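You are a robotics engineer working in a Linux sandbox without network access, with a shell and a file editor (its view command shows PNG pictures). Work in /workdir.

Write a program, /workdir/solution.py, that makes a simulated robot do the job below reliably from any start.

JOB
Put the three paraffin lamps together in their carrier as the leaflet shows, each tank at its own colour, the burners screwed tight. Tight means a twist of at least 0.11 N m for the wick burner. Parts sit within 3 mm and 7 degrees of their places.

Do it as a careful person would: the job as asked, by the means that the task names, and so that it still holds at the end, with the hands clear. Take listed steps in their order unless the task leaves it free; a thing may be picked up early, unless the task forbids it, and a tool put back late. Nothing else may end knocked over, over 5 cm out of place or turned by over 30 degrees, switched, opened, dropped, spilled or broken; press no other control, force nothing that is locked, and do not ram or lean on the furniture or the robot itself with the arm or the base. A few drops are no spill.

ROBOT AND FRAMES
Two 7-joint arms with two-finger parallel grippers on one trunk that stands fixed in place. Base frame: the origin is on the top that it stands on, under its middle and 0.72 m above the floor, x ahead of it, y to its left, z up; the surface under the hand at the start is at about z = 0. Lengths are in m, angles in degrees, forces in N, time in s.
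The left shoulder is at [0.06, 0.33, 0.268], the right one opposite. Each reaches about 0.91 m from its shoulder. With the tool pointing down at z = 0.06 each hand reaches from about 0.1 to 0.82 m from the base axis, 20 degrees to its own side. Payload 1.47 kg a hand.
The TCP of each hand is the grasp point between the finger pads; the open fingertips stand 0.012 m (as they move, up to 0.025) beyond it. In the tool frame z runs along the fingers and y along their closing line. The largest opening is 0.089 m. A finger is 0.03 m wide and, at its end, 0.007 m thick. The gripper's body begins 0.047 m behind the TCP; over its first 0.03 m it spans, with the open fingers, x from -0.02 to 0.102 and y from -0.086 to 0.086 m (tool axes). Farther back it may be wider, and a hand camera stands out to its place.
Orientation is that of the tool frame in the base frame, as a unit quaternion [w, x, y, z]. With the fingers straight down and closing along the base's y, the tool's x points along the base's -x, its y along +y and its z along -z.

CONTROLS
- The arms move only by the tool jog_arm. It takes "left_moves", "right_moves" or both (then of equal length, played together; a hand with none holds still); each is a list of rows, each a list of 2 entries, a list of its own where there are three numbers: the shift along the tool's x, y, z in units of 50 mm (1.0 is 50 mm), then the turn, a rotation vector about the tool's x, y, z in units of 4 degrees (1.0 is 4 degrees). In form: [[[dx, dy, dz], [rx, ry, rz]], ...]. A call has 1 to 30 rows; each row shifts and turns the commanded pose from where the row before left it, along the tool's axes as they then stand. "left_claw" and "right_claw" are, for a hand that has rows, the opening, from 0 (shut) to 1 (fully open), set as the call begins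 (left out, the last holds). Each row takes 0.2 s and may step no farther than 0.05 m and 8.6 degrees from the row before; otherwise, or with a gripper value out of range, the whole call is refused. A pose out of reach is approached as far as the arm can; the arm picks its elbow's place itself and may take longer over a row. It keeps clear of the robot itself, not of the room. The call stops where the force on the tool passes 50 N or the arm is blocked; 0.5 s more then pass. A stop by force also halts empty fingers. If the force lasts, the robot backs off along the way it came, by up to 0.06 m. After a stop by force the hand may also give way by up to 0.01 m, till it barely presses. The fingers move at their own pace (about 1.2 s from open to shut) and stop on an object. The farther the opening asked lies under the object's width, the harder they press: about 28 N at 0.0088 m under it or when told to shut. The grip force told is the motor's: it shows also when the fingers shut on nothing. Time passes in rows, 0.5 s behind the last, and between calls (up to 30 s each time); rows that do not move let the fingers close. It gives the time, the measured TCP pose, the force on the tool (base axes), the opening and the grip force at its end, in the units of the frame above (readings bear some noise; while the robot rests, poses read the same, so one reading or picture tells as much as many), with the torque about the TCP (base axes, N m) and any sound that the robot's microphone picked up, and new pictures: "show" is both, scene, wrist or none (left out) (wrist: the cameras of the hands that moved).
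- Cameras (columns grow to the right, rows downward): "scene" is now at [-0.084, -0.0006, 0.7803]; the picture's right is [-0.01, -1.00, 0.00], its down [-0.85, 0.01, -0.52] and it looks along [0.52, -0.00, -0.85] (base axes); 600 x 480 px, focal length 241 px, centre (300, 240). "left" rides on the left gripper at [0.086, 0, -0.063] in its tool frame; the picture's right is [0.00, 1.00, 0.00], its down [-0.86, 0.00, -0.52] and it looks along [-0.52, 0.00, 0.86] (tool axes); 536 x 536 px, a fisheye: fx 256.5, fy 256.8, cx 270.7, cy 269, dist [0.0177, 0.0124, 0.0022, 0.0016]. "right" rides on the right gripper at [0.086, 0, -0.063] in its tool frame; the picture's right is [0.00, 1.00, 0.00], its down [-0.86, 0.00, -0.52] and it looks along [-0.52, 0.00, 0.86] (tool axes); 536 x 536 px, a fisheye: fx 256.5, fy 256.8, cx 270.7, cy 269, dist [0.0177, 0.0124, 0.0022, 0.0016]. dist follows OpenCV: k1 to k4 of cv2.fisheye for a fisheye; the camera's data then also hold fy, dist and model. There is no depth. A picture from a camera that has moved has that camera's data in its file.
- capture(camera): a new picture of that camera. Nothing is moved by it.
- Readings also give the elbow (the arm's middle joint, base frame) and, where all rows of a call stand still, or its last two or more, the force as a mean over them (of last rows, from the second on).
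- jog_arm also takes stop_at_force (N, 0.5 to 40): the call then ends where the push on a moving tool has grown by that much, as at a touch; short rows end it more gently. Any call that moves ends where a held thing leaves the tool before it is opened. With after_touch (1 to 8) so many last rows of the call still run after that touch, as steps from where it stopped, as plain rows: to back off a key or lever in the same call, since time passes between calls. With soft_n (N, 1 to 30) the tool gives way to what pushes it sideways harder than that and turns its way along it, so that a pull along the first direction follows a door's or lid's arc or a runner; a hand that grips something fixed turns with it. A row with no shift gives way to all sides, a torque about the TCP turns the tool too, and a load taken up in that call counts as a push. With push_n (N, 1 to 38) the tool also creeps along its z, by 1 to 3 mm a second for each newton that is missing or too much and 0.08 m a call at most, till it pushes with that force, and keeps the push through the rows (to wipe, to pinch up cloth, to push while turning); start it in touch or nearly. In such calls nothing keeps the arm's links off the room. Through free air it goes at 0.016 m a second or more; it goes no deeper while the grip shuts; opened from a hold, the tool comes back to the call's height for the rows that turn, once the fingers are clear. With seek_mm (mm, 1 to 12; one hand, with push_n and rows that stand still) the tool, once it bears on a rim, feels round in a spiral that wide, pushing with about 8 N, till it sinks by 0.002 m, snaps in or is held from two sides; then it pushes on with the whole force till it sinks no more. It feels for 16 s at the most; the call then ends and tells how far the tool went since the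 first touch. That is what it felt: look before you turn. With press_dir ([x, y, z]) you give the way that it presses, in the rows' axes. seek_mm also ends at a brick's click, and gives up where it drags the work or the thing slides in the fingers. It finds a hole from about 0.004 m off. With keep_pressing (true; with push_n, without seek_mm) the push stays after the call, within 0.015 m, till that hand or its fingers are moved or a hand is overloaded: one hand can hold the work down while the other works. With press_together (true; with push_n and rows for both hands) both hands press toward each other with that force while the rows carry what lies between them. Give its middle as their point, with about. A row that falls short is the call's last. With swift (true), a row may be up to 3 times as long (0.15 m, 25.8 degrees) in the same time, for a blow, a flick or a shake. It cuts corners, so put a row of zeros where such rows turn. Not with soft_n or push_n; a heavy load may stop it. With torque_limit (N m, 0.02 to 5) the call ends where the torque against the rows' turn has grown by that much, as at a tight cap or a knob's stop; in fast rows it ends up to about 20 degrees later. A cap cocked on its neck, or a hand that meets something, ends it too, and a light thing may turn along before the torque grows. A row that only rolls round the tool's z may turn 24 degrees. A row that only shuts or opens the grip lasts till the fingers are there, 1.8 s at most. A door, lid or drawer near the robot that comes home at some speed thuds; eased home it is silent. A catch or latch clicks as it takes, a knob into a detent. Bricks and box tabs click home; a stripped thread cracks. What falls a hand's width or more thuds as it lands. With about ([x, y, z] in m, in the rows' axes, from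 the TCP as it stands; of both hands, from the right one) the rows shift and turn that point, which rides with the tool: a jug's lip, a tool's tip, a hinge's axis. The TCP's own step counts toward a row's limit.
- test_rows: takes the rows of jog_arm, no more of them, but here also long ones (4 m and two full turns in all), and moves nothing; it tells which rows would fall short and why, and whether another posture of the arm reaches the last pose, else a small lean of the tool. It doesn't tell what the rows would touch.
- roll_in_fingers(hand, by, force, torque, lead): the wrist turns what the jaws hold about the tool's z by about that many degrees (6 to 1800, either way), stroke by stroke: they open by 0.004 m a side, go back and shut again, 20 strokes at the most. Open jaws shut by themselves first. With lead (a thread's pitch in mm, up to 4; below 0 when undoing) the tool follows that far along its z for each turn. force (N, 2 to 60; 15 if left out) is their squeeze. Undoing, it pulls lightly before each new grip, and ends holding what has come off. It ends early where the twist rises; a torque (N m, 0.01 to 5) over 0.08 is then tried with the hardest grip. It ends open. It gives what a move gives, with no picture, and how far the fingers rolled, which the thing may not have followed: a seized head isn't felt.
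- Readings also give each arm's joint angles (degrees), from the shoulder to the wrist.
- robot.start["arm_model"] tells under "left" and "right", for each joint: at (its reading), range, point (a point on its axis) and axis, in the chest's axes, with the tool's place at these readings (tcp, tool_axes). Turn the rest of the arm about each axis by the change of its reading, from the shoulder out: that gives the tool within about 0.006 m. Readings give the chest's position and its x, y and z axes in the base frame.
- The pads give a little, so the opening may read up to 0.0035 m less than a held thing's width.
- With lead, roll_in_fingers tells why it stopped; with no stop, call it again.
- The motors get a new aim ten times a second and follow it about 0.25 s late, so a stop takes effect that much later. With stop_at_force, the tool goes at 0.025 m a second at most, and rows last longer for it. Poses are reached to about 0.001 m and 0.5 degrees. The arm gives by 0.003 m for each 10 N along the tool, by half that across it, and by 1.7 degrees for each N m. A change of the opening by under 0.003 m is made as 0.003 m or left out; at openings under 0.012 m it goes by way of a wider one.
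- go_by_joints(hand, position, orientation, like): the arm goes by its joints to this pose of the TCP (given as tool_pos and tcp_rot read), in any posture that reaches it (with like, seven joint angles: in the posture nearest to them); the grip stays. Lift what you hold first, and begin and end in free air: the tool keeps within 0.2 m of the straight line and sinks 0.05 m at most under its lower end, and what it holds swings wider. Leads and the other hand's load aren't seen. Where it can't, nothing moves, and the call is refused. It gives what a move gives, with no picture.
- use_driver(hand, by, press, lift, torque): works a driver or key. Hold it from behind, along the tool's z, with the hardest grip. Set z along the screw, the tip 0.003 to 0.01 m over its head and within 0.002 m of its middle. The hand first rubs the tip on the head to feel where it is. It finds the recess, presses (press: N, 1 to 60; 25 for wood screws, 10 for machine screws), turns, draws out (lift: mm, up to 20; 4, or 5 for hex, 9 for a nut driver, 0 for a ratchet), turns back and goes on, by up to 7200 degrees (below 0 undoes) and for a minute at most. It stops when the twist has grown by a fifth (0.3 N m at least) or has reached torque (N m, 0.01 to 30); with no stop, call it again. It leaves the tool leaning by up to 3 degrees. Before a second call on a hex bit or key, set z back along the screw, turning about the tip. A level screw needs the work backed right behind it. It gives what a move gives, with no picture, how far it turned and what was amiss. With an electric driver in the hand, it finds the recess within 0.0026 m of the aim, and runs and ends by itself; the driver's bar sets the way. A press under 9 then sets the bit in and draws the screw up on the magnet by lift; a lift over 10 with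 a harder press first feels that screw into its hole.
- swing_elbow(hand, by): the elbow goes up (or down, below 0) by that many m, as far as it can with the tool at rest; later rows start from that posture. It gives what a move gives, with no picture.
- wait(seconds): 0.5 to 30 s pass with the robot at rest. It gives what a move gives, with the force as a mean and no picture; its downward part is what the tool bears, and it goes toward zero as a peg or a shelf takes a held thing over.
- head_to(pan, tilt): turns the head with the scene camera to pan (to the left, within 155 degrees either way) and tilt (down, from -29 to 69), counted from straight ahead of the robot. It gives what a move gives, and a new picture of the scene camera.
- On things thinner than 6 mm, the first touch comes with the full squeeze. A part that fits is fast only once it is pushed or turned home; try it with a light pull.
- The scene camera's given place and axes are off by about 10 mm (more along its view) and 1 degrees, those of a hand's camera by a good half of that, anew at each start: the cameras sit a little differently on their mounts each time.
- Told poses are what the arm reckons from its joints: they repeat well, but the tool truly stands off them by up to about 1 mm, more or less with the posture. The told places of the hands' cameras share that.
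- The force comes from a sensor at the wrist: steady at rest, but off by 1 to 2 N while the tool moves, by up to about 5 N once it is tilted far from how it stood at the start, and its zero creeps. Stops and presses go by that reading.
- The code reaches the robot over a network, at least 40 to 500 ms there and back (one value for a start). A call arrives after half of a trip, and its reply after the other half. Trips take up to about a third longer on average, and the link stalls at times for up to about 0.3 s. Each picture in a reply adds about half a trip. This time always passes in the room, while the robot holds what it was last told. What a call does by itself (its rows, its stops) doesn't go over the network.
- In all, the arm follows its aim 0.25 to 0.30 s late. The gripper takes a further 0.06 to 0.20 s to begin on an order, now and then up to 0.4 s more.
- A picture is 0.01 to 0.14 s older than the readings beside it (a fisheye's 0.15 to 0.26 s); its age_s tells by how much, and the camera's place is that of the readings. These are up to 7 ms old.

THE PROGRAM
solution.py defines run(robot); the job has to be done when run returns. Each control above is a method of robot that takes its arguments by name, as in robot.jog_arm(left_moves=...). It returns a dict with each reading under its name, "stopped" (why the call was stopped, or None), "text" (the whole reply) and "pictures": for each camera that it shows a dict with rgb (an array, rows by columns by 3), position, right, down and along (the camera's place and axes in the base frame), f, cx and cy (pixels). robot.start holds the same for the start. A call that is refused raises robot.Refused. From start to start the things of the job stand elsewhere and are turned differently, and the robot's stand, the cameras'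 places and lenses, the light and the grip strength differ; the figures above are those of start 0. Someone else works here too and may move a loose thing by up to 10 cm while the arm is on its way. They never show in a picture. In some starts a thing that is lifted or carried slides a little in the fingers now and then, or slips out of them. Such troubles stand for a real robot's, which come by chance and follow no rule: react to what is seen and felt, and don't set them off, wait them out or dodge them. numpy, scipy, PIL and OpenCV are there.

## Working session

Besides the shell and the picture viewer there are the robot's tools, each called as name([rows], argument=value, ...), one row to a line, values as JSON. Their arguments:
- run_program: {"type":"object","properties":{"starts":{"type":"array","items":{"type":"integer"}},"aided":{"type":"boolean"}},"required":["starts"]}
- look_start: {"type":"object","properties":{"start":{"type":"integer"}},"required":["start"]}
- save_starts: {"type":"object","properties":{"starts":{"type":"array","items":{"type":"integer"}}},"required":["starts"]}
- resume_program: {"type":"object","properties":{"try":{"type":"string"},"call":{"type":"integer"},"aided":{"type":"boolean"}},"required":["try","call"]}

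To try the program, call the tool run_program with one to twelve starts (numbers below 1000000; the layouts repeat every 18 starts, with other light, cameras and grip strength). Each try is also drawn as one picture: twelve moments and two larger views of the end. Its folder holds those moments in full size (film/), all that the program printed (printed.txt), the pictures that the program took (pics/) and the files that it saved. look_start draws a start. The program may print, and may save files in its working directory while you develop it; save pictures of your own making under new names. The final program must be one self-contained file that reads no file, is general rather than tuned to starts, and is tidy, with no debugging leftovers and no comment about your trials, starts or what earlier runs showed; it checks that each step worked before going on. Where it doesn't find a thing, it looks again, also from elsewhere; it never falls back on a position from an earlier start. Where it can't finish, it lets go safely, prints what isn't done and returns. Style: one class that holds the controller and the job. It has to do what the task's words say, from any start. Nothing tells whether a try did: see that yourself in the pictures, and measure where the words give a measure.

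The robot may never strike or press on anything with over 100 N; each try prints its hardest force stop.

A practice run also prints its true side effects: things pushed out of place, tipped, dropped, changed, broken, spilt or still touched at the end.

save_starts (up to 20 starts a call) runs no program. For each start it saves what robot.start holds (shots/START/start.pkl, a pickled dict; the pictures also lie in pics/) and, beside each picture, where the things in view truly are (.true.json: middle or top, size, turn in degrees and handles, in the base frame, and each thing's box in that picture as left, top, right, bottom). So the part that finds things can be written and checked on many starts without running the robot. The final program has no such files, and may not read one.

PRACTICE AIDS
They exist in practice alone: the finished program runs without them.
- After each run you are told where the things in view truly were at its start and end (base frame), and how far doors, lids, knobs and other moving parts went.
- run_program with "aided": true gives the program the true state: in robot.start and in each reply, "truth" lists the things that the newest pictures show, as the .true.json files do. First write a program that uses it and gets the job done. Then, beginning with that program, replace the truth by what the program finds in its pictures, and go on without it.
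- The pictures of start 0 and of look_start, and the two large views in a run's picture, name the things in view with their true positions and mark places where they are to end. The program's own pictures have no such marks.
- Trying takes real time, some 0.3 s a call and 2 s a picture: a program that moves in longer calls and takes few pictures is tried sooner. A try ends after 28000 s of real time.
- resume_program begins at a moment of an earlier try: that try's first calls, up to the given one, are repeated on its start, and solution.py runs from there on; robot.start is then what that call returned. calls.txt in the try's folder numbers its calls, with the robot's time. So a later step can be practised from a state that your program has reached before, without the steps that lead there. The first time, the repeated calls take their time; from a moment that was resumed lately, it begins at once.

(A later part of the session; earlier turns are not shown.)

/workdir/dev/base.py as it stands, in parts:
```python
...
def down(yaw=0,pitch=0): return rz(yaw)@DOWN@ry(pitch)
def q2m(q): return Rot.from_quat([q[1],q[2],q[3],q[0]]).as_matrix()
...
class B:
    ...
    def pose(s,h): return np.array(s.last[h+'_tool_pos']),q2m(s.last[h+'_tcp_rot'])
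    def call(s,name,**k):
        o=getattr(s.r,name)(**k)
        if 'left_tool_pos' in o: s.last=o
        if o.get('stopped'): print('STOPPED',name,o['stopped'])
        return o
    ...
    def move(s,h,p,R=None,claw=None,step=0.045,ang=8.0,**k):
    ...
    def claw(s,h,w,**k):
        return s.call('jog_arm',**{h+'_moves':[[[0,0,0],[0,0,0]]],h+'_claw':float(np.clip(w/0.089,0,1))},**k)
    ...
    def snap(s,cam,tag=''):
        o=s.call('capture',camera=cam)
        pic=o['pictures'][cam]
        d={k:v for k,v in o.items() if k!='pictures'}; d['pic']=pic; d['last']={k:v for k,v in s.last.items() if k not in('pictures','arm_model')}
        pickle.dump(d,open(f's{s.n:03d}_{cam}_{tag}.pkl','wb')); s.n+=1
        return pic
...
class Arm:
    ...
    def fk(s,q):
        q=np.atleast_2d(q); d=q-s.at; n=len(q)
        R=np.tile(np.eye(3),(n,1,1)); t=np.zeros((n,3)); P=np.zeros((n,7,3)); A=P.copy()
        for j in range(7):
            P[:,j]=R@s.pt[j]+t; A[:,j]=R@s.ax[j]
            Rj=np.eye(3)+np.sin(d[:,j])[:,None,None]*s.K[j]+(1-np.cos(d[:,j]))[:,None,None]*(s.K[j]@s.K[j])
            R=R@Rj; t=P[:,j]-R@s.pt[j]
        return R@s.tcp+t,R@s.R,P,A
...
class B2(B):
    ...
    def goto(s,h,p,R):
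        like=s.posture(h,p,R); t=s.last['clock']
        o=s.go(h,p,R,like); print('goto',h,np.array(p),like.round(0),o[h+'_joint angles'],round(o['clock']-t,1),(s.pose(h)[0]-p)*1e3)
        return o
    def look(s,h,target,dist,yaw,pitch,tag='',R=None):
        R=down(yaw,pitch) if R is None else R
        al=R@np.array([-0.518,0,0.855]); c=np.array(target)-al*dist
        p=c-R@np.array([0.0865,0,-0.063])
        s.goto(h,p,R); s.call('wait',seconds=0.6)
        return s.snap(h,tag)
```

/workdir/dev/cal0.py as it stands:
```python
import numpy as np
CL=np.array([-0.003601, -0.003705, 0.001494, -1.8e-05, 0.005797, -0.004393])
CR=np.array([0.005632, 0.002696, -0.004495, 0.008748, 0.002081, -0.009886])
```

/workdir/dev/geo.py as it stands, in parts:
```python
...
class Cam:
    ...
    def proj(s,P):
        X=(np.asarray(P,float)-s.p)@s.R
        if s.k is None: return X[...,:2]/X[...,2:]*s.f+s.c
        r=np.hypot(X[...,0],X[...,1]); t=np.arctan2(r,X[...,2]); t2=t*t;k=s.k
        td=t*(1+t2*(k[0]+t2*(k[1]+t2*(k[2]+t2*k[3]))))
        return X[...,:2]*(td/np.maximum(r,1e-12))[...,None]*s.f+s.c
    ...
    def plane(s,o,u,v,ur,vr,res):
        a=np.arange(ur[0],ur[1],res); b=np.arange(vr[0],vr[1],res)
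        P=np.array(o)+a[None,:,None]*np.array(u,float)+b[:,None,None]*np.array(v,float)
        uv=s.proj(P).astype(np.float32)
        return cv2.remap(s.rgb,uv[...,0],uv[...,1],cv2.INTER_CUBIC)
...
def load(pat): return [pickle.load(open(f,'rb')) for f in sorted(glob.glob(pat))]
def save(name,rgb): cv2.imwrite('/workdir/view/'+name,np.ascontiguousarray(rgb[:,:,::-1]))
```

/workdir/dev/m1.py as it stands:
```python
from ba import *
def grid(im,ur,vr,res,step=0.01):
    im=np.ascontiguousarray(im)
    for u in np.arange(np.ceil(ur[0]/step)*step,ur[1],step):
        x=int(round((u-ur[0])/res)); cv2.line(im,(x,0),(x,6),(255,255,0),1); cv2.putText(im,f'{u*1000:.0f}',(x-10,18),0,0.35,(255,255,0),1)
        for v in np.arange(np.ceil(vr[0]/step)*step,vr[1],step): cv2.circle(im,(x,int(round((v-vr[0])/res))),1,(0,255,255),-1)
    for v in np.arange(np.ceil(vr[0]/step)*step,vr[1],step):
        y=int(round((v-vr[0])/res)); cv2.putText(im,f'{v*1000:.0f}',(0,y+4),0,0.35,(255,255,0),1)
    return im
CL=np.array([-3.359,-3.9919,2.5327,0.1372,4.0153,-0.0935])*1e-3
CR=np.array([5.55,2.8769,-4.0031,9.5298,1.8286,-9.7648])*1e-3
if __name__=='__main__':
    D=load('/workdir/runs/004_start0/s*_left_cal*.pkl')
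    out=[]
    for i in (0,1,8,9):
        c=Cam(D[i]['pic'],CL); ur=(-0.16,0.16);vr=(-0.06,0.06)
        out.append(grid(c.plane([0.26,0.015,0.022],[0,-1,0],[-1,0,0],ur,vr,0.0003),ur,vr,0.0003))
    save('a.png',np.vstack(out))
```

View /workdir/view/a.png

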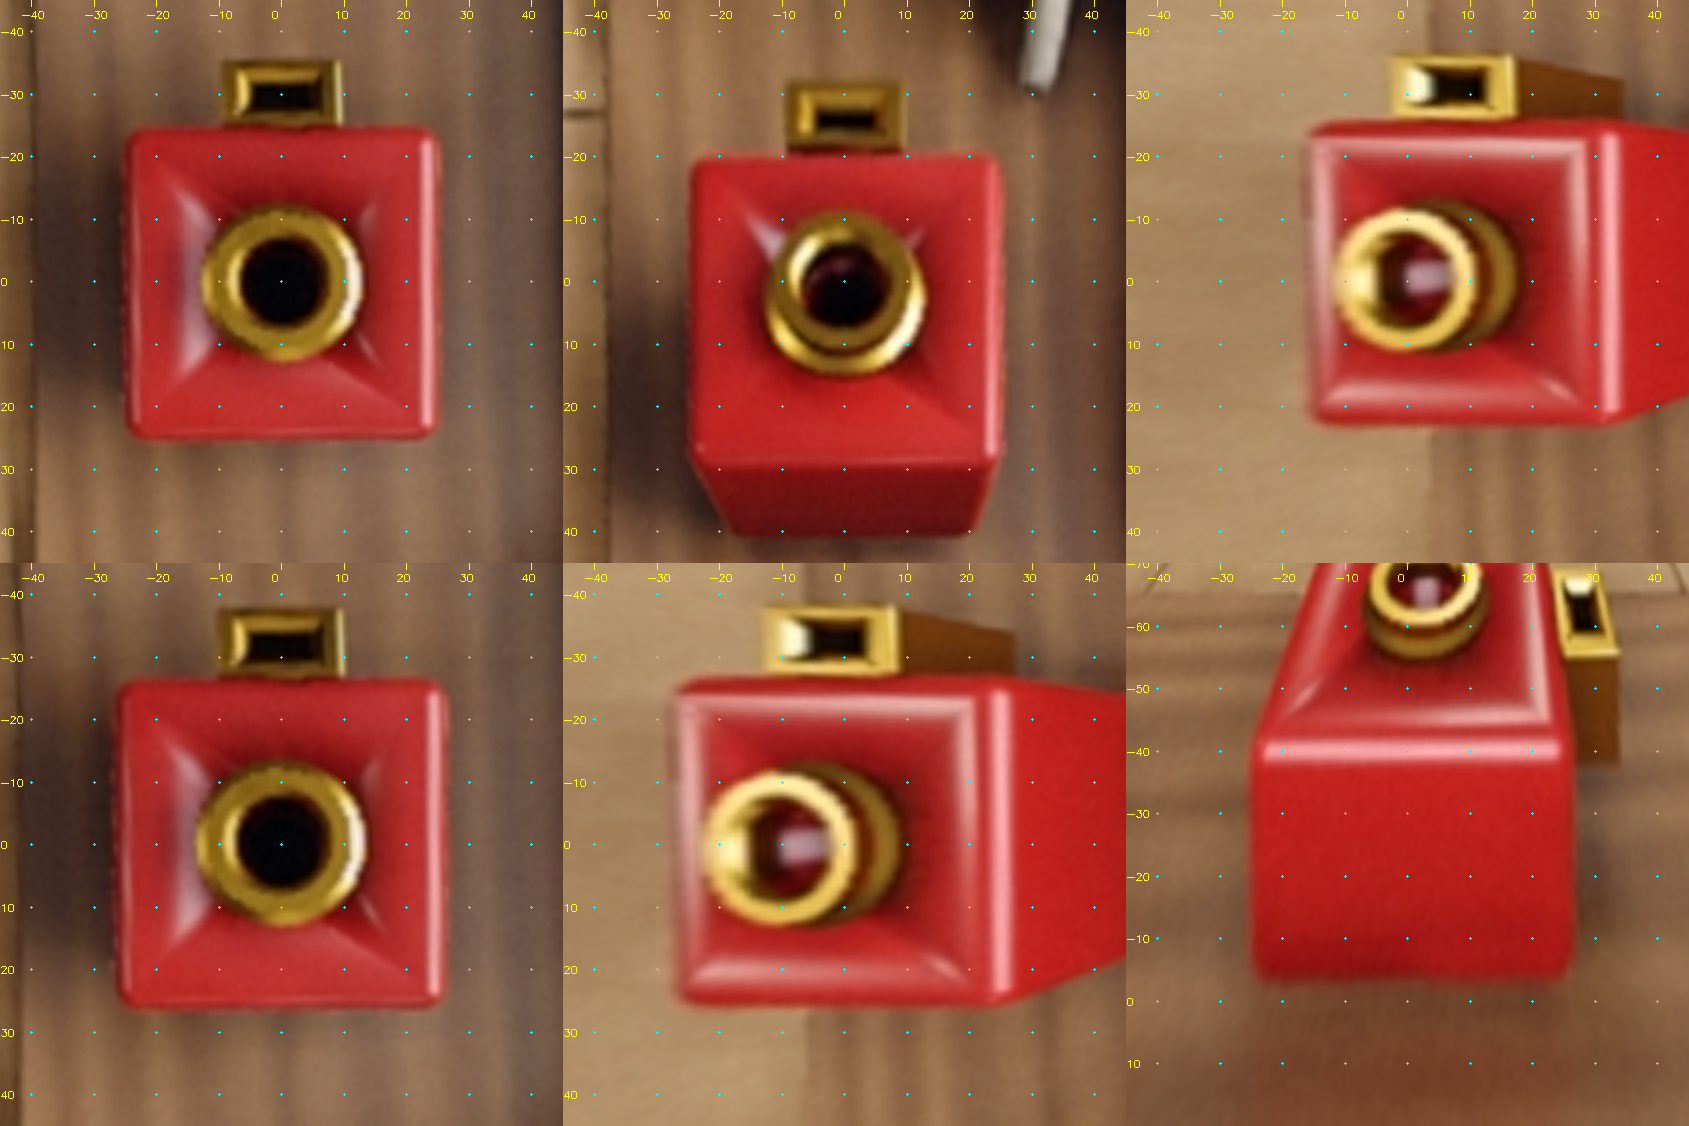

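```bash
cd /workdir; cat >> dev/base.py <<'E'
def tip(w): return 0.012+math.sqrt(0.055**2-(0.035465-(0.089-w)/2)**2)-0.042
class B3(B2):
    def say(s,h,tag=''):
        o=s.last; print(tag,'t',o['clock'],'p',o[h+'_tool_pos'],'F',o[h+'_contact_force'],'T',o[h+'_ft_torque'],'w',o[h+'_gripper_width'],o[h+'_finger_force'],[ (k,v) for k,v in o.items() if not k.startswith(('left_','right_','chest','head','clock','text','pictures','truth','stopped'))],o.get('stopped') or '')
    def exact(s,h,p,R,**k):
        s.move(h,p,R,**k)
    def pick(s,h,xy,tipz,w,R,open_w=None,lift=0.1):
        p=np.r_[xy,tipz+tip(w)]
        s.goto(h,p+[0,0,0.09],R); s.move(h,p+[0,0,0.04],R,claw=(open_w or w+0.02)/0.089); s.move(h,p,R,step=0.015); s.say(h,'at')
        s.claw(h,0); s.say(h,'grip'); s.move(h,p+[0,0,lift],R,step=0.02); s.say(h,'lifted')
    def lower(s,h,dz,f,step=0.002,**k):
        p,R=s.pose(h); n=math.ceil(dz/step); d=(R.T@[0,0,-dz/n/0.05]).tolist()
        o=s.call('jog_arm',**{h+'_moves':[[d,[0,0,0]]]*n},stop_at_force=f,**k); s.say(h,'lower'); return o
    def tr(s,*names):
        o=s.call('capture',camera='scene')
        for t in o['truth']:
            if any(n in t['name'] for n in names): print('    ',t['name'],t['centre'],t['yaw'],t['tilt'],t['foot_top_z'])
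E
cat > dev/ex3.py <<'E'
def run(robot):
    b=B3(robot); L,Rr='left','right'
    b.goto(Rr,[0.35,-0.30,0.30],down(60))
    b.pick(L,[0.309,0.4142],0.008+0.021,0.052,down(-2)); b.snap(L,'tank_held')
    P=np.array([0.256,0.111])
    b.goto(L,np.r_[P,0.15],down(0)); b.move(L,np.r_[P,0.028+0.021+0.022+0.005],down(0)); b.snap(L,'tank_over')
    b.lower(L,0.03,6); b.call('wait',seconds=0.5); b.say(L)
    b.claw(L,0.062); b.move(L,np.r_[P,0.13],down(0)); b.snap(L,'tank_in'); b.tr('red','carrier')
    b.pick(L,[0.221,0.318],0.008+0.038,0.043,down(0)); b.snap(L,'burner_held')
    b.goto(L,[0.25,0.05,0.2],down(0))
    b.look(Rr,[0.25,0.05,0.17],0.15,90,-58,'burner_side')
    b.move(L,[0.25,0.05,0.2],down(90)); b.snap(Rr,'burner_side90')
    b.move(Rr,b.pose(Rr)[0]+[0,-0.1,0]); b.goto(Rr,[0.35,-0.30,0.30],down(60))
    b.goto(L,np.r_[P,0.15],down(0)); b.move(L,np.r_[P,0.125],down(0)); b.snap(L,'burner_over')
    b.lower(L,0.04,4); b.call('wait',seconds=0.5); b.say(L); b.snap(L,'burner_in'); b.tr('burner','red')
    o=b.call('roll_in_fingers',hand=L,by=360,force=20,torque=0.15,lead=1.0); print(o['text']); b.tr('burner','red')
E
cat dev/base.py dev/ex3.py > solution.py
```

```text
(no output)
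```

run_program(starts=[0], aided=true)

```text
start 0: the program crashed; ended at 26 s after 17 calls; force stops 0; side effects: none; picture: runs/005_start0/film.png
truly, at the start (base frame, m): lamp carrier middle [0.26, 0.015, 0.026], turned -90.0 degrees; red lamp tank middle [0.314, 0.414, 0.031], turned -92.0 degrees; flame dome middle [0.192, -0.513, 0.013], turned -21.0 degrees; glass chimney middle [0.58, -0.29, 0.048], turned 160.0 degrees; reflector middle [0.211, -0.387, 0.055], turned -90.0 degrees; green lamp tank middle [0.462, 0.446, 0.028], turned -31.0 degrees; flame dome middle [0.433, -0.49, 0.013], turned 162.0 degrees; glass chimney middle [0.3, -0.303, 0.056], turned -90.0 degrees; reflector middle [0.299, -0.387, 0.055], turned -90.0 degrees; blue lamp tank middle [0.182, 0.399, 0.031], turned 72.0 degrees; flame dome middle [0.311, -0.483, 0.013], turned 126.0 degrees; glass chimney middle [0.388, -0.303, 0.056], turned -90.0 degrees; reflector middle [0.387, -0.387, 0.055], turned -90.0 degrees; wick burner middle [0.221, 0.318, 0.041], turned -92.0 degrees; wick burner middle [0.305, 0.252, 0.019], turned 115.0 degrees; wick burner middle [0.403, 0.367, 0.024], turned 145.0 degrees
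truly, at the end (base frame, m): lamp carrier middle [0.26, 0.015, 0.026], turned -90.0 degrees; red lamp tank middle [0.26, 0.111, 0.037], turned -90.0 degrees; flame dome middle [0.192, -0.513, 0.013], turned -21.0 degrees; glass chimney middle [0.58, -0.29, 0.048], turned 160.0 degrees; reflector middle [0.211, -0.387, 0.055], turned -90.0 degrees; green lamp tank middle [0.462, 0.446, 0.028], turned -31.0 degrees; flame dome middle [0.433, -0.49, 0.013], turned 162.0 degrees; glass chimney middle [0.3, -0.303, 0.056], turned -90.0 degrees; reflector middle [0.299, -0.387, 0.055], turned -90.0 degrees; blue lamp tank middle [0.182, 0.399, 0.031], turned 72.0 degrees; flame dome middle [0.311, -0.483, 0.013], turned 126.0 degrees; glass chimney middle [0.388, -0.303, 0.056], turned -90.0 degrees; reflector middle [0.387, -0.387, 0.055], turned -90.0 degrees; wick burner middle [0.221, 0.318, 0.041], turned -92.0 degrees; wick burner middle [0.305, 0.252, 0.019], turned 116.0 degrees; wick burner middle [0.403, 0.367, 0.024], turned 145.0 degrees
0.05, -0.07, 0.0] w 0.0721 0.2 [("left joints allow a turn about the tool's z of", [20.0, -360.0])] 
grip t 13.3 p [0.3087, 0.4147, 0.0509] F [-0.1, 0.0, 0.3] T [-0.02, -0.04, 0.01] w 0.0541 27.5 [("left joints allow a turn about the tool's z of", [20.0, -360.0])] 
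lifted t 16.0 p [0.3079, 0.4141, 0.1509] F [0.1, -0.1, -1.3] T [0.01, 0.0, 0.0] w 0.0541 27.5 [("left joints allow a turn about the tool's z of", [30.0, -360.0])] 
goto left [0.256 0.111 0.15 ] [  49.  -29.   -1.  158.   -1.   52. -131.] [49.7, -29.6, -1.5, 158.1, -0.9, 51.4, -131.0] 2.1 [-0.5  0.  -0.2]
STOPPED jog_arm stopped in row 6 (left hand): the force on the tool changed by as much as was asked; the commanded pose now lies on the row's line, as far along as the tool got
lower t 21.3 p [0.256, 0.1116, 0.0664] F [-1.1, -0.3, -0.2] T [0.03, -0.03, 0.0] w 0.0541 27.6 [("left joints allow a turn about the tool's z of", [50.0, -350.0])] stopped in row 6 (left hand): the force on the tool changed by as much as was asked; the commanded pose now lies on the row's line, as far along as the tool got
 t 22.5 p [0.2561, 0.1116, 0.0665] F [-1.4, 0.0, -0.7] T [-0.01, 0.0, -0.02] w 0.0541 27.3 [] 
     lamp carrier [0.26, 0.015, 0.026] -90.0 0 [0.0, 0.052]
     red lamp tank [0.26, 0.111, 0.037] -90.0 0 [0.014, 0.06]
Traceback (most recent call last):
  File "solution.py", line 136, in run
    b.pick(L,[0.221,0.318],0.008+0.038,0.043,down(0)); b.snap(L,'burner_held')
    ~~~~~~^^^^^^^^^^^^^^^^^^^^^^^^^^^^^^^^^^^^^^^^^^^
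  File "solution.py", line 119, in pick
    s.goto(h,p+[0,0,0.09],R); s.move(h,p+[0,0,0.04],R,claw=(open_w or w+0.02)/0.089); s.move(h,p,R,step=0.015); s.say(h,'at')
    ~~~~~~^^^^^^^^^^^^^^^^^^
  File "solution.py", line 103, in goto
    o=s.go(h,p,R,like); print('goto',h,np.array(p),like.round(0),o[h+'_joint angles'],round(o['clock']-t,1),(s.pose(h)[0]-p)*1e3)
  File "solution.py", line 48, in go
    return s.call('go_by_joints',**a)
           ~~~~~~^^^^^^^^^^^^^^^^^^^^
  File "solution.py", line 18, in call
    o=getattr(s.r,name)(**k)
Refused: it found no way there; nothing moved
```

```bash
cd /workdir/dev; cat > m4.py <<'E'
from geo import *; from kin import *
def caps(P,A,x,R,sg):
    S,U,E,W,F=P[1],P[2],P[3],P[4],P[6]
    u=(U-S)/0.293; f=A[4]*np.sign((W-E)@A[4]); K=W-f*0.3425; z=R[:,2]; W2=F-z*0.097
    a2,a4,a6=A[1]*sg[0],A[3]*sg[1],A[5]*sg[2]
    base=S*[1,1,0]
    return [(base,S,0.048),(S,S+a2*0.085,0.048),(S+a2*0.085,S+a2*0.08+u*0.1,0.045),(S+a2*0.08+u*0.1,S+u*0.17,0.045),(S+u*0.17,S+u*0.22,0.045),
      (S+u*0.22,E,0.045),(E,E+a4*0.075,0.045),(E+a4*0.075,K+f*0.08+a4*0.04,0.04),(K+f*0.08+a4*0.04,K+f*0.15,0.04),(K+f*0.15,K+f*0.21,0.04),(K+f*0.21,W+a6*0.055-f*0.05,0.035),(W+a6*0.055-f*0.05,W+a6*0.055,0.038),(W+a6*0.055,W,0.04),(W,W2,0.04),(W2,F,0.04)]
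out=[]
for s in (0,4,13,15):
    st=pickle.load(open(f'../shots/{s}/start.pkl','rb')); c=Cam(st['pictures']['scene']); im=cv2.resize(c.rgb,None,fx=1.6,fy=1.6)
    for h,sg in(('left',(1,1,1)),('right',(1,1,1))):
        arm=Arm(st['arm_model'][h],np.array(st['chest position'])); x,R,P,A=arm.fk(arm.at)
        for a,b,r in caps(P[0],A[0],x[0],R[0],sg):
            cv2.line(im,tuple((c.proj(a)*1.6).astype(int).tolist()),tuple((c.proj(b)*1.6).astype(int).tolist()),(255,0,0),1)
            for p in(a,b): cv2.circle(im,tuple((c.proj(p)*1.6).astype(int).tolist()),int(r*c.f[0]*1.6/((p-c.p)@c.R[:,2])),(0,0,255),1)
    out.append(im)
save('a.png',np.vstack([np.hstack(out[:2]),np.hstack(out[2:])]))
E
python3 m4.py
```

```text
(no output)
```

View /workdir/view/a.png

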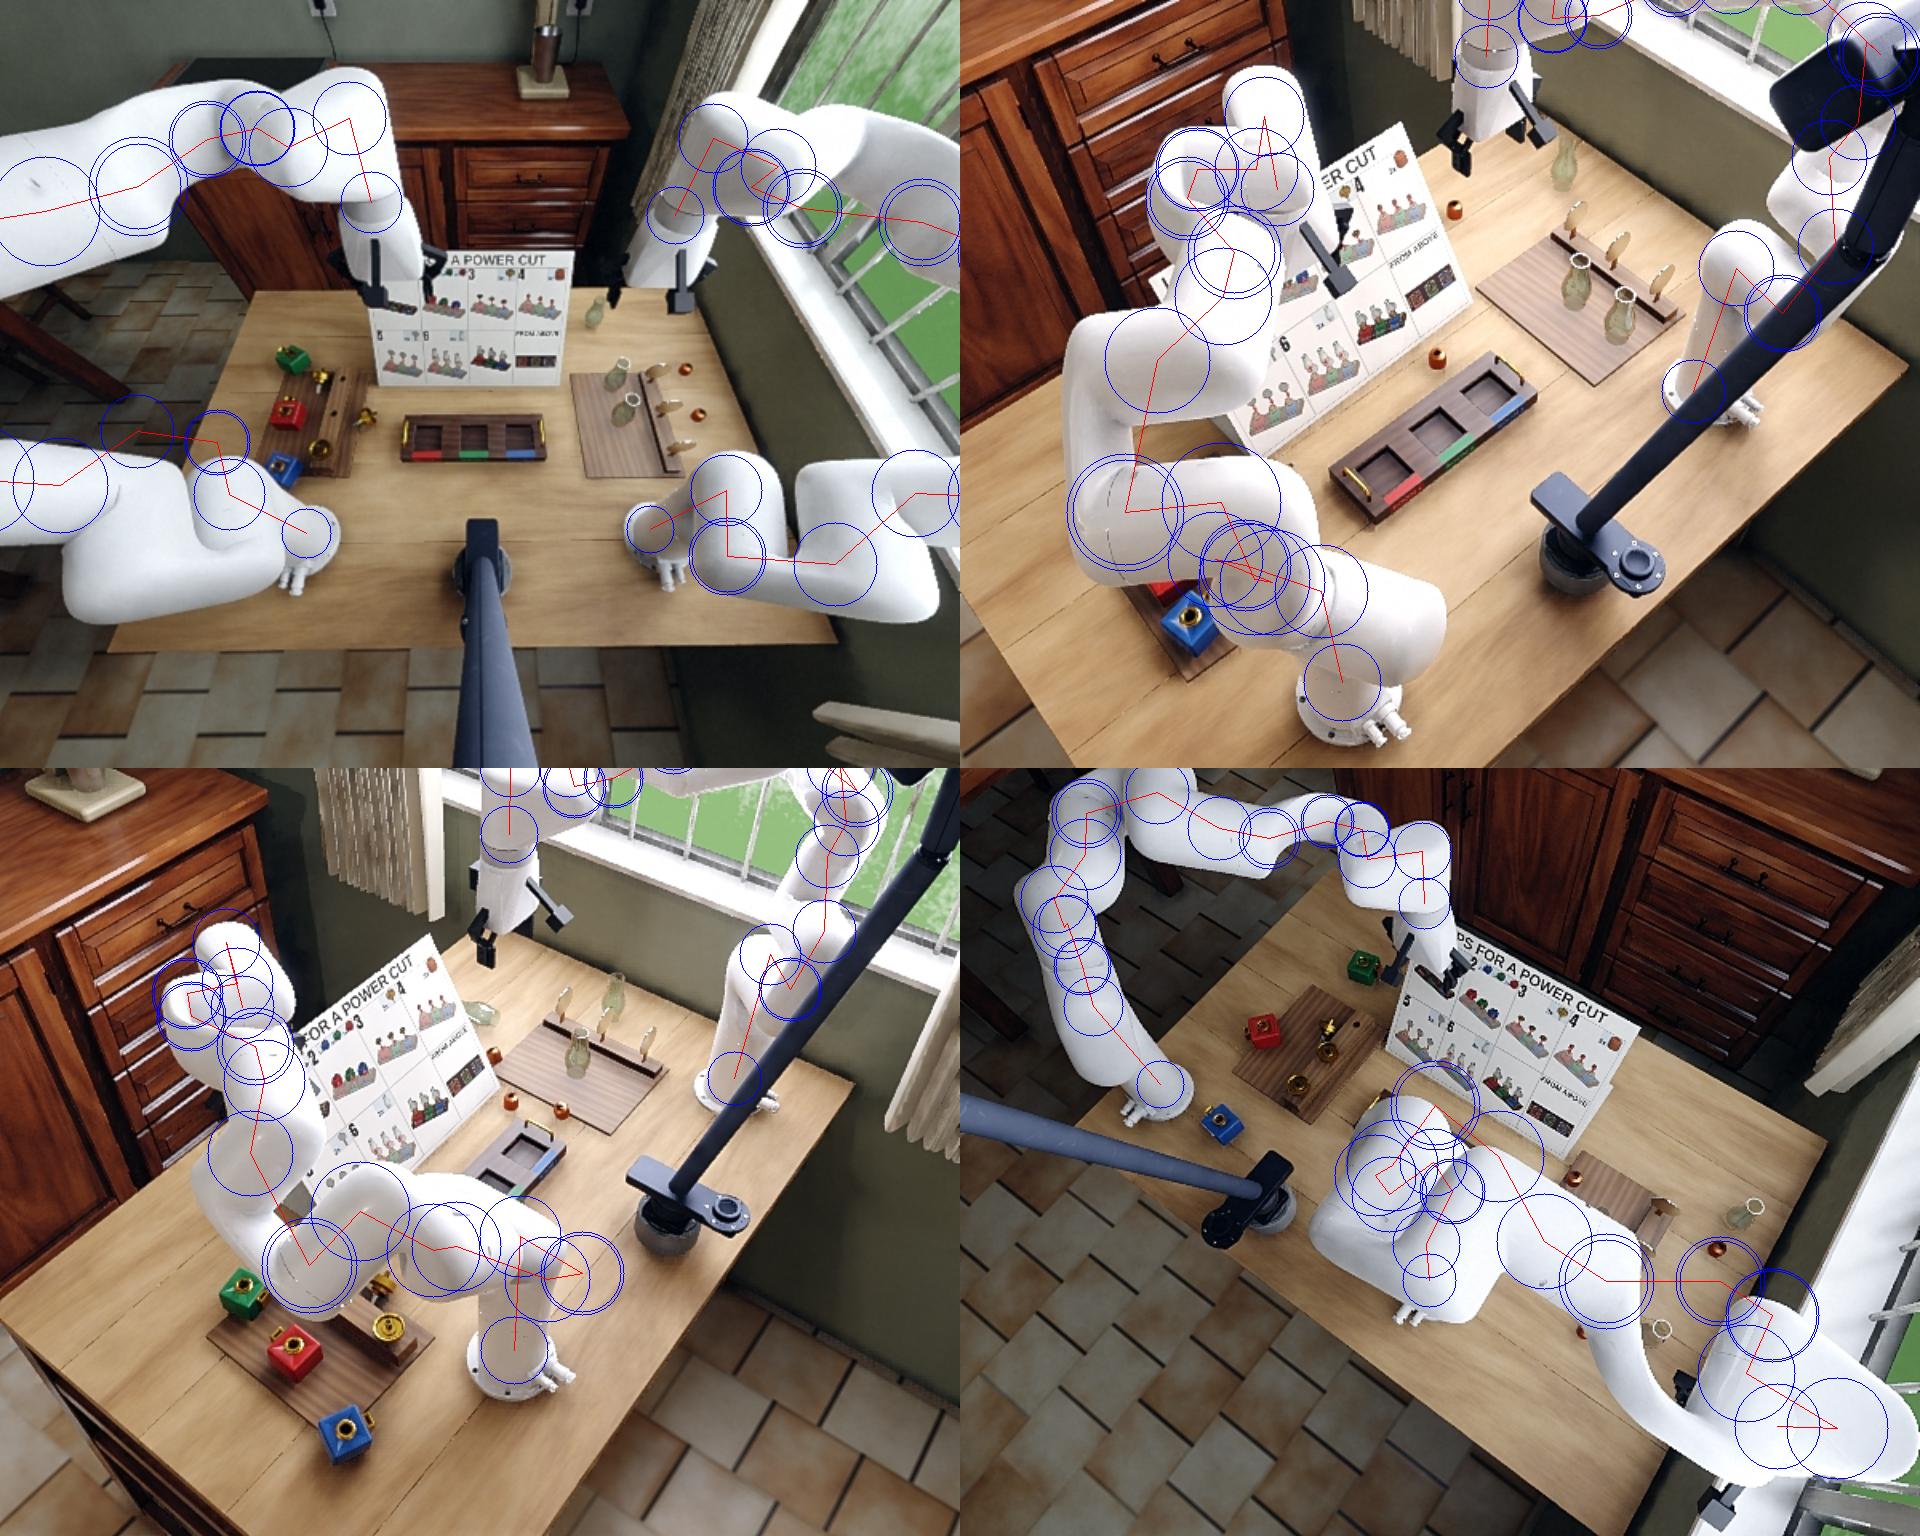

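```bash
cd /workdir/dev; python3 - <<'E'
s=open('m4.py').read()
s=s.replace("(('left',(1,1,1)),('right',(1,1,1)))","(('left',(-1,1,1)),('right',(1,-1,-1)))")
i=s.index("    return [(base");j=s.index("out=[]")
s=s[:i]+"""    return [(base,S,0.05),(S,S+a2*0.09,0.055),(S+a2*0.09,S+a2*0.09+u*0.15,0.052),(S+a2*0.09+u*0.15,S+u*0.15,0.052),(S+u*0.15,S+u*0.2,0.05),
      (S+u*0.2,E,0.05),(E,E+a4*0.085,0.052),(E+a4*0.085,K+f*0.05+a4*0.075,0.045),(K+f*0.05+a4*0.075,K+f*0.06,0.045),(K+f*0.06,K+f*0.19,0.045),(K+f*0.19,W+a6*0.065-f*0.07,0.035),(W+a6*0.065-f*0.07,W+a6*0.065,0.04),(W+a6*0.065,W,0.045),(W,W2,0.045),(W2,F,0.042)]
"""+s[j:]
s=s.replace("(0,4,13,15)","(12,14,6,15)")
open('m4.py','w').write(s)
E
python3 m4.py
```

```text
(no output)
```

View /workdir/view/a.png

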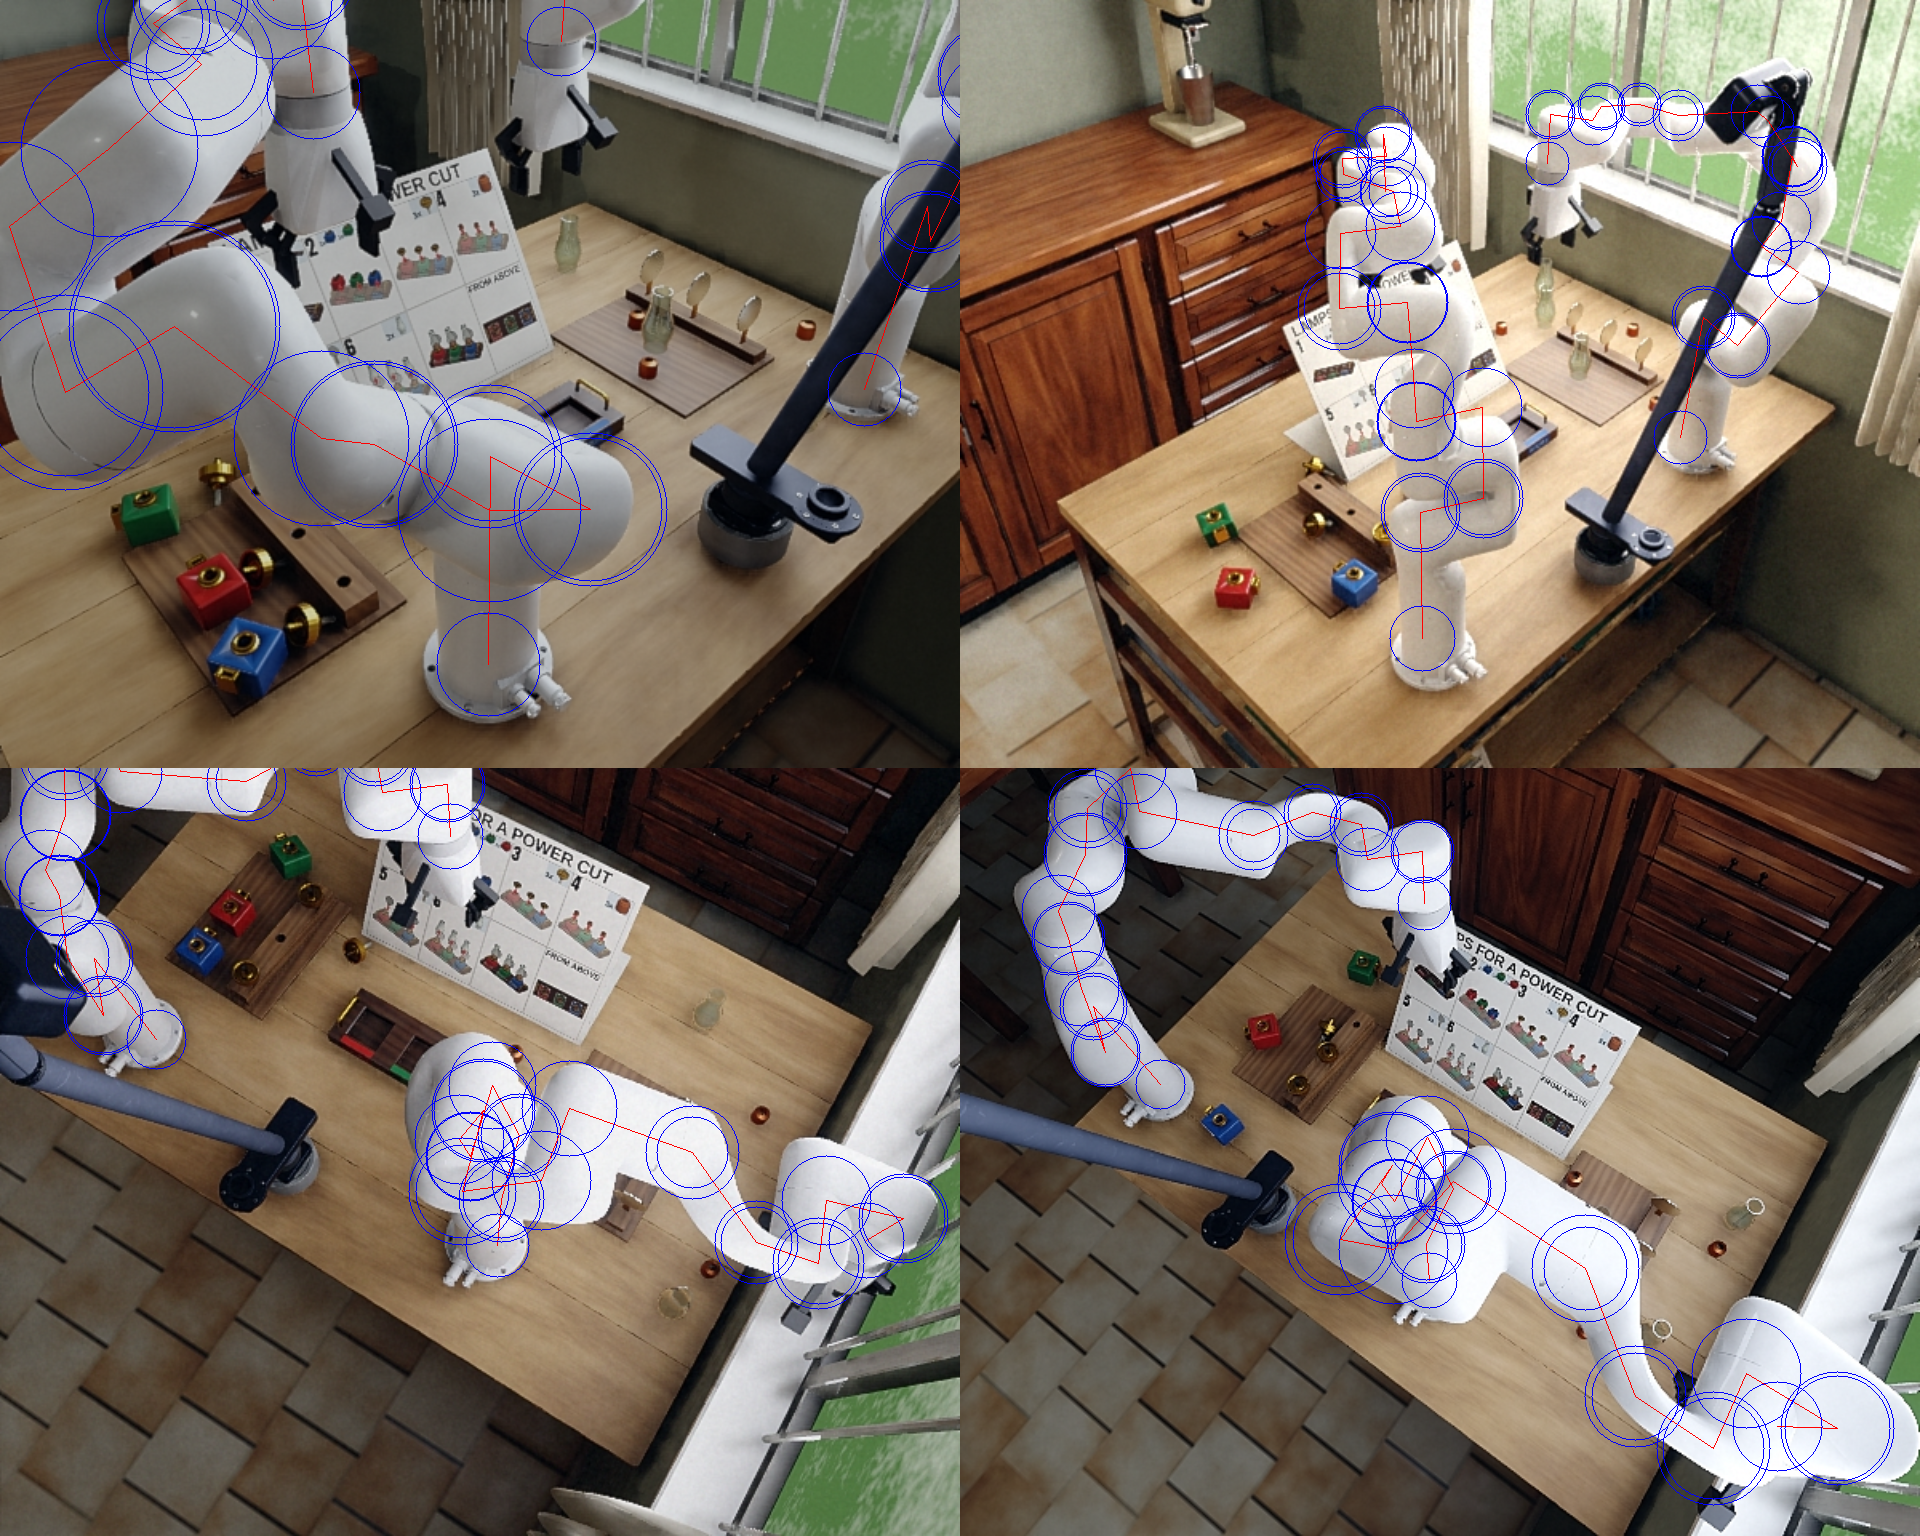

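```bash
cd /workdir/dev; python3 - <<'E'
from m1 import *
from cal0 import *
out=[]
for f,ax in(('s024*',1),('s027*',1),('s031*',0)):
    d=load('/workdir/runs/004_start0/'+f)[0]; c=Cam(d['pic'],CR); L=d['last']; R=q2m(L['left_tcp_rot']); p=np.array(L['left_tool_pos'])
    ur=(-0.11,0.11);vr=(-0.19,0.04)
    out.append(grid(c.plane(p,R[:,ax],R[:,2],ur,vr,0.00035),ur,vr,0.00035))
save('a.png',np.hstack(out))
E
```

```text
(no output)
```

View /workdir/view/a.png

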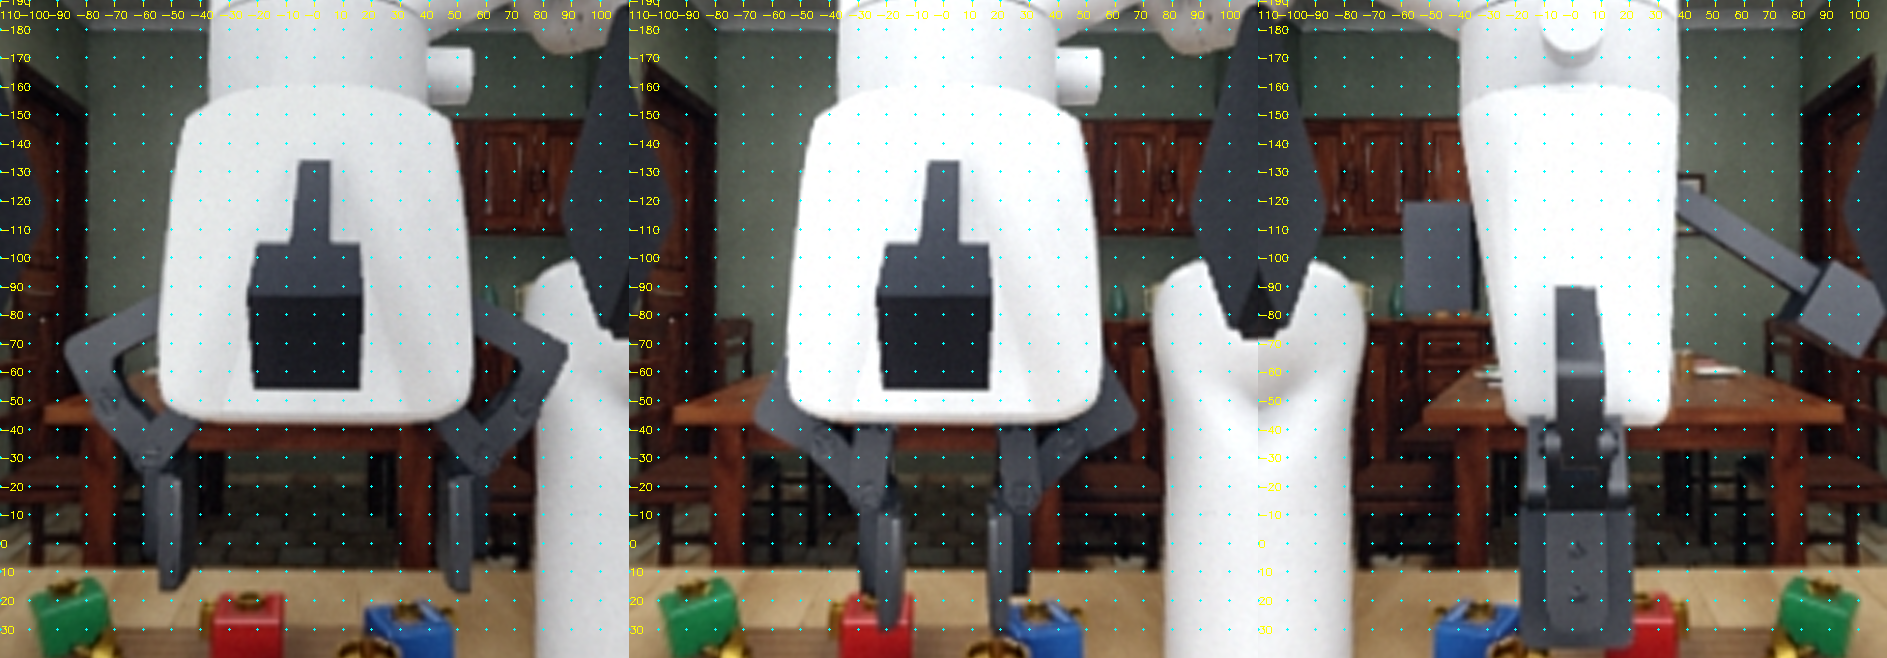

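```bash
cd /workdir; cat > dev/ex3.py <<'E'
def run(robot):
    b=B3(robot); L,Rr='left','right'
    b.goto(Rr,[0.35,-0.30,0.30],down(60))
    b.pick(L,[0.3093,0.4142],0.008+0.021,0.054,down(-2)); b.snap(L,'tank_held')
    P=np.array([0.2555,0.111])
    b.goto(L,np.r_[P,0.15],down(0)); b.move(L,np.r_[P,0.028+0.021+0.022+0.005],down(0)); b.snap(L,'tank_over')
    b.lower(L,0.03,12); b.call('wait',seconds=0.5); b.say(L)
    b.claw(L,0.062); b.move(L,np.r_[P,0.13],down(0)); b.snap(L,'tank_in'); b.tr('red','carrier')
    b.pick(L,[0.221,0.318],0.008+0.038,0.043,down(-90)); b.snap(L,'burner_held')
    b.goto(L,[0.25,0.05,0.2],down(0))
    b.look(Rr,[0.25,0.05,0.17],0.18,90,-58,'burner_side')
    b.move(L,[0.25,0.05,0.2],down(90)); b.snap(Rr,'burner_side90')
    b.move(Rr,b.pose(Rr)[0]+[0,-0.1,0]); b.goto(Rr,[0.35,-0.30,0.30],down(60))
    b.goto(L,np.r_[P,0.15],down(0)); b.move(L,np.r_[P,0.125],down(0)); b.snap(L,'burner_over')
    b.lower(L,0.04,4); b.call('wait',seconds=0.5); b.say(L); b.snap(L,'burner_in'); b.tr('burner','red')
    o=b.call('roll_in_fingers',hand=L,by=360,force=20,torque=0.15,lead=1.0); print(o['text']); b.tr('burner','red')
E
cat dev/base.py dev/ex3.py > solution.py
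```

```text
(no output)
```

run_program(starts=[0], aided=true)

```text
start 0: the program ran to its end; ended at 97 s after 39 calls; force stops 0; side effects: none; picture: runs/006_start0/film.png
truly, at the start (base frame, m): lamp carrier middle [0.26, 0.015, 0.026], turned -90.0 degrees; red lamp tank middle [0.314, 0.414, 0.031], turned -92.0 degrees; flame dome middle [0.192, -0.513, 0.013], turned -21.0 degrees; glass chimney middle [0.58, -0.29, 0.048], turned 160.0 degrees; reflector middle [0.211, -0.387, 0.055], turned -90.0 degrees; green lamp tank middle [0.462, 0.446, 0.028], turned -31.0 degrees; flame dome middle [0.433, -0.49, 0.013], turned 162.0 degrees; glass chimney middle [0.3, -0.303, 0.056], turned -90.0 degrees; reflector middle [0.299, -0.387, 0.055], turned -90.0 degrees; blue lamp tank middle [0.182, 0.399, 0.031], turned 72.0 degrees; flame dome middle [0.311, -0.483, 0.013], turned 126.0 degrees; glass chimney middle [0.388, -0.303, 0.056], turned -90.0 degrees; reflector middle [0.387, -0.387, 0.055], turned -90.0 degrees; wick burner middle [0.221, 0.318, 0.041], turned -92.0 degrees; wick burner middle [0.305, 0.252, 0.019], turned 115.0 degrees; wick burner middle [0.403, 0.367, 0.024], turned 145.0 degrees
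truly, at the end (base frame, m): lamp carrier middle [0.26, 0.017, 0.026], turned -90.0 degrees; red lamp tank middle [0.261, 0.113, 0.037], turned -90.0 degrees; flame dome middle [0.192, -0.513, 0.013], turned -21.0 degrees; glass chimney middle [0.58, -0.29, 0.048], turned 160.0 degrees; reflector middle [0.211, -0.387, 0.055], turned -90.0 degrees; green lamp tank middle [0.462, 0.446, 0.028], turned -31.0 degrees; flame dome middle [0.433, -0.49, 0.013], turned 162.0 degrees; glass chimney middle [0.3, -0.303, 0.056], turned -90.0 degrees; reflector middle [0.299, -0.387, 0.055], turned -90.0 degrees; blue lamp tank middle [0.182, 0.399, 0.031], turned 72.0 degrees; flame dome middle [0.311, -0.483, 0.013], turned 126.0 degrees; glass chimney middle [0.388, -0.303, 0.056], turned -90.0 degrees; reflector middle [0.387, -0.387, 0.055], turned -90.0 degrees; wick burner middle [0.256, 0.113, 0.066], turned -2.0 degrees; wick burner middle [0.305, 0.252, 0.019], turned 117.0 degrees; wick burner middle [0.403, 0.367, 0.024], turned 145.0 degrees
25.  -15.  145.   -7.   59. -118.] [71.4, -24.7, -14.4, 144.9, -7.0, 59.3, -118.0] 6.2 [ 0.  -0.1 -0.2]
goto right [ 0.25   -0.0307  0.2125] [ 32. -42.   8. 170.  87.  45.  66.] [32.1, -42.1, 7.8, 170.2, 86.8, 45.8, 65.6] 2.6 [-0.2    -0.1408 -0.4538]
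goto right [ 0.35 -0.3   0.3 ] [ -1. -37.   5. 138.   3.  80. 122.] [-2.7, -37.7, 6.3, 137.8, 4.0, 79.6, 121.6] 2.1 [-0.1 -0.5  0. ]
goto left [0.2555 0.111  0.15  ] [  53.  -30.   -5.  158.   -3.   52. -129.] [53.3, -29.6, -5.2, 157.9, -3.3, 51.6, -129.3] 2.8 [ 0.5 -0.1 -0.7]
STOPPED jog_arm stopped in row 16 (left hand): the force on the tool changed by as much as was asked; the commanded pose now lies on the row's line, as far along as the tool got
lower t 66.0 p [0.2554, 0.1116, 0.0959] F [-0.1, 0.3, 0.1] T [0.05, -0.01, 0.0] w 0.0428 27.5 [("left joints allow a turn about the tool's z of", [90.0, -350.0])] stopped in row 16 (left hand): the force on the tool changed by as much as was asked; the commanded pose now lies on the row's line, as far along as the tool got
 t 67.2 p [0.2554, 0.1116, 0.096] F [-0.2, 0.4, 0.2] T [0.04, -0.02, 0.0] w 0.0428 27.1 [] 
     red lamp tank [0.261, 0.112, 0.037] -90.0 0 [0.014, 0.06]
     wick burner [0.256, 0.112, 0.068] -2.0 0 [0.038, 0.098]
     wick burner [0.305, 0.252, 0.019] 117.0 74 [-0.01, 0.048]
     wick burner [0.403, 0.367, 0.024] 145.0 62 [-0.012, 0.061]
clock: 97.1
left_tool_pos: [0.2546, 0.112, 0.095]
left_tcp_rot: [-0.002, 0.001, 1.0, 0.004]
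left_contact_force: [-0.1, -0.3, -0.2]
left_mean force: [-0.06, -0.15, -0.32]
left_ft_torque: [0.05, -0.01, 0.01]
left_gripper_width: 0.0639
left_finger_force: 0.1
left_joint angles: [72.4, -23.3, -26.4, 161.9, -16.0, 40.8, -119.9]
left_elbow: [0.0602, 0.4059, 0.5562]
right_tool_pos: [0.3498, -0.3003, 0.2997]
right_tcp_rot: [0.001, -0.5, 0.866, 0.0]
right_contact_force: [0.0, -0.3, 0.0]
right_mean force: [-0.04, -0.28, 0.03]
right_ft_torque: [0.04, 0.0, 0.01]
right_gripper_width: 0.0887
right_finger_force: 0.2
right_joint angles: [-2.8, -37.7, 6.4, 137.9, 4.0, 79.5, 121.6]
right_elbow: [-0.0771, -0.318, 0.532]
chest position: [0.0, 0.0001, 0.268]
chest axes: [[1.0, 0.0, 0.0], [0.0, 1.0, 0.0], [0.0, 0.0, 1.0]]
head pan, tilt: [-0.5, 58.6]
fingers rolled: 360.0
strokes: 3
     red lamp tank [0.261, 0.113, 0.037] -90.0 0 [0.014, 0.06]
     wick burner [0.256, 0.113, 0.066] -2.0 0 [0.036, 0.096]
     wick burner [0.305, 0.252, 0.019] 117.0 74 [-0.01, 0.048]
     wick burner [0.403, 0.367, 0.024] 145.0 62 [-0.012, 0.061]
```

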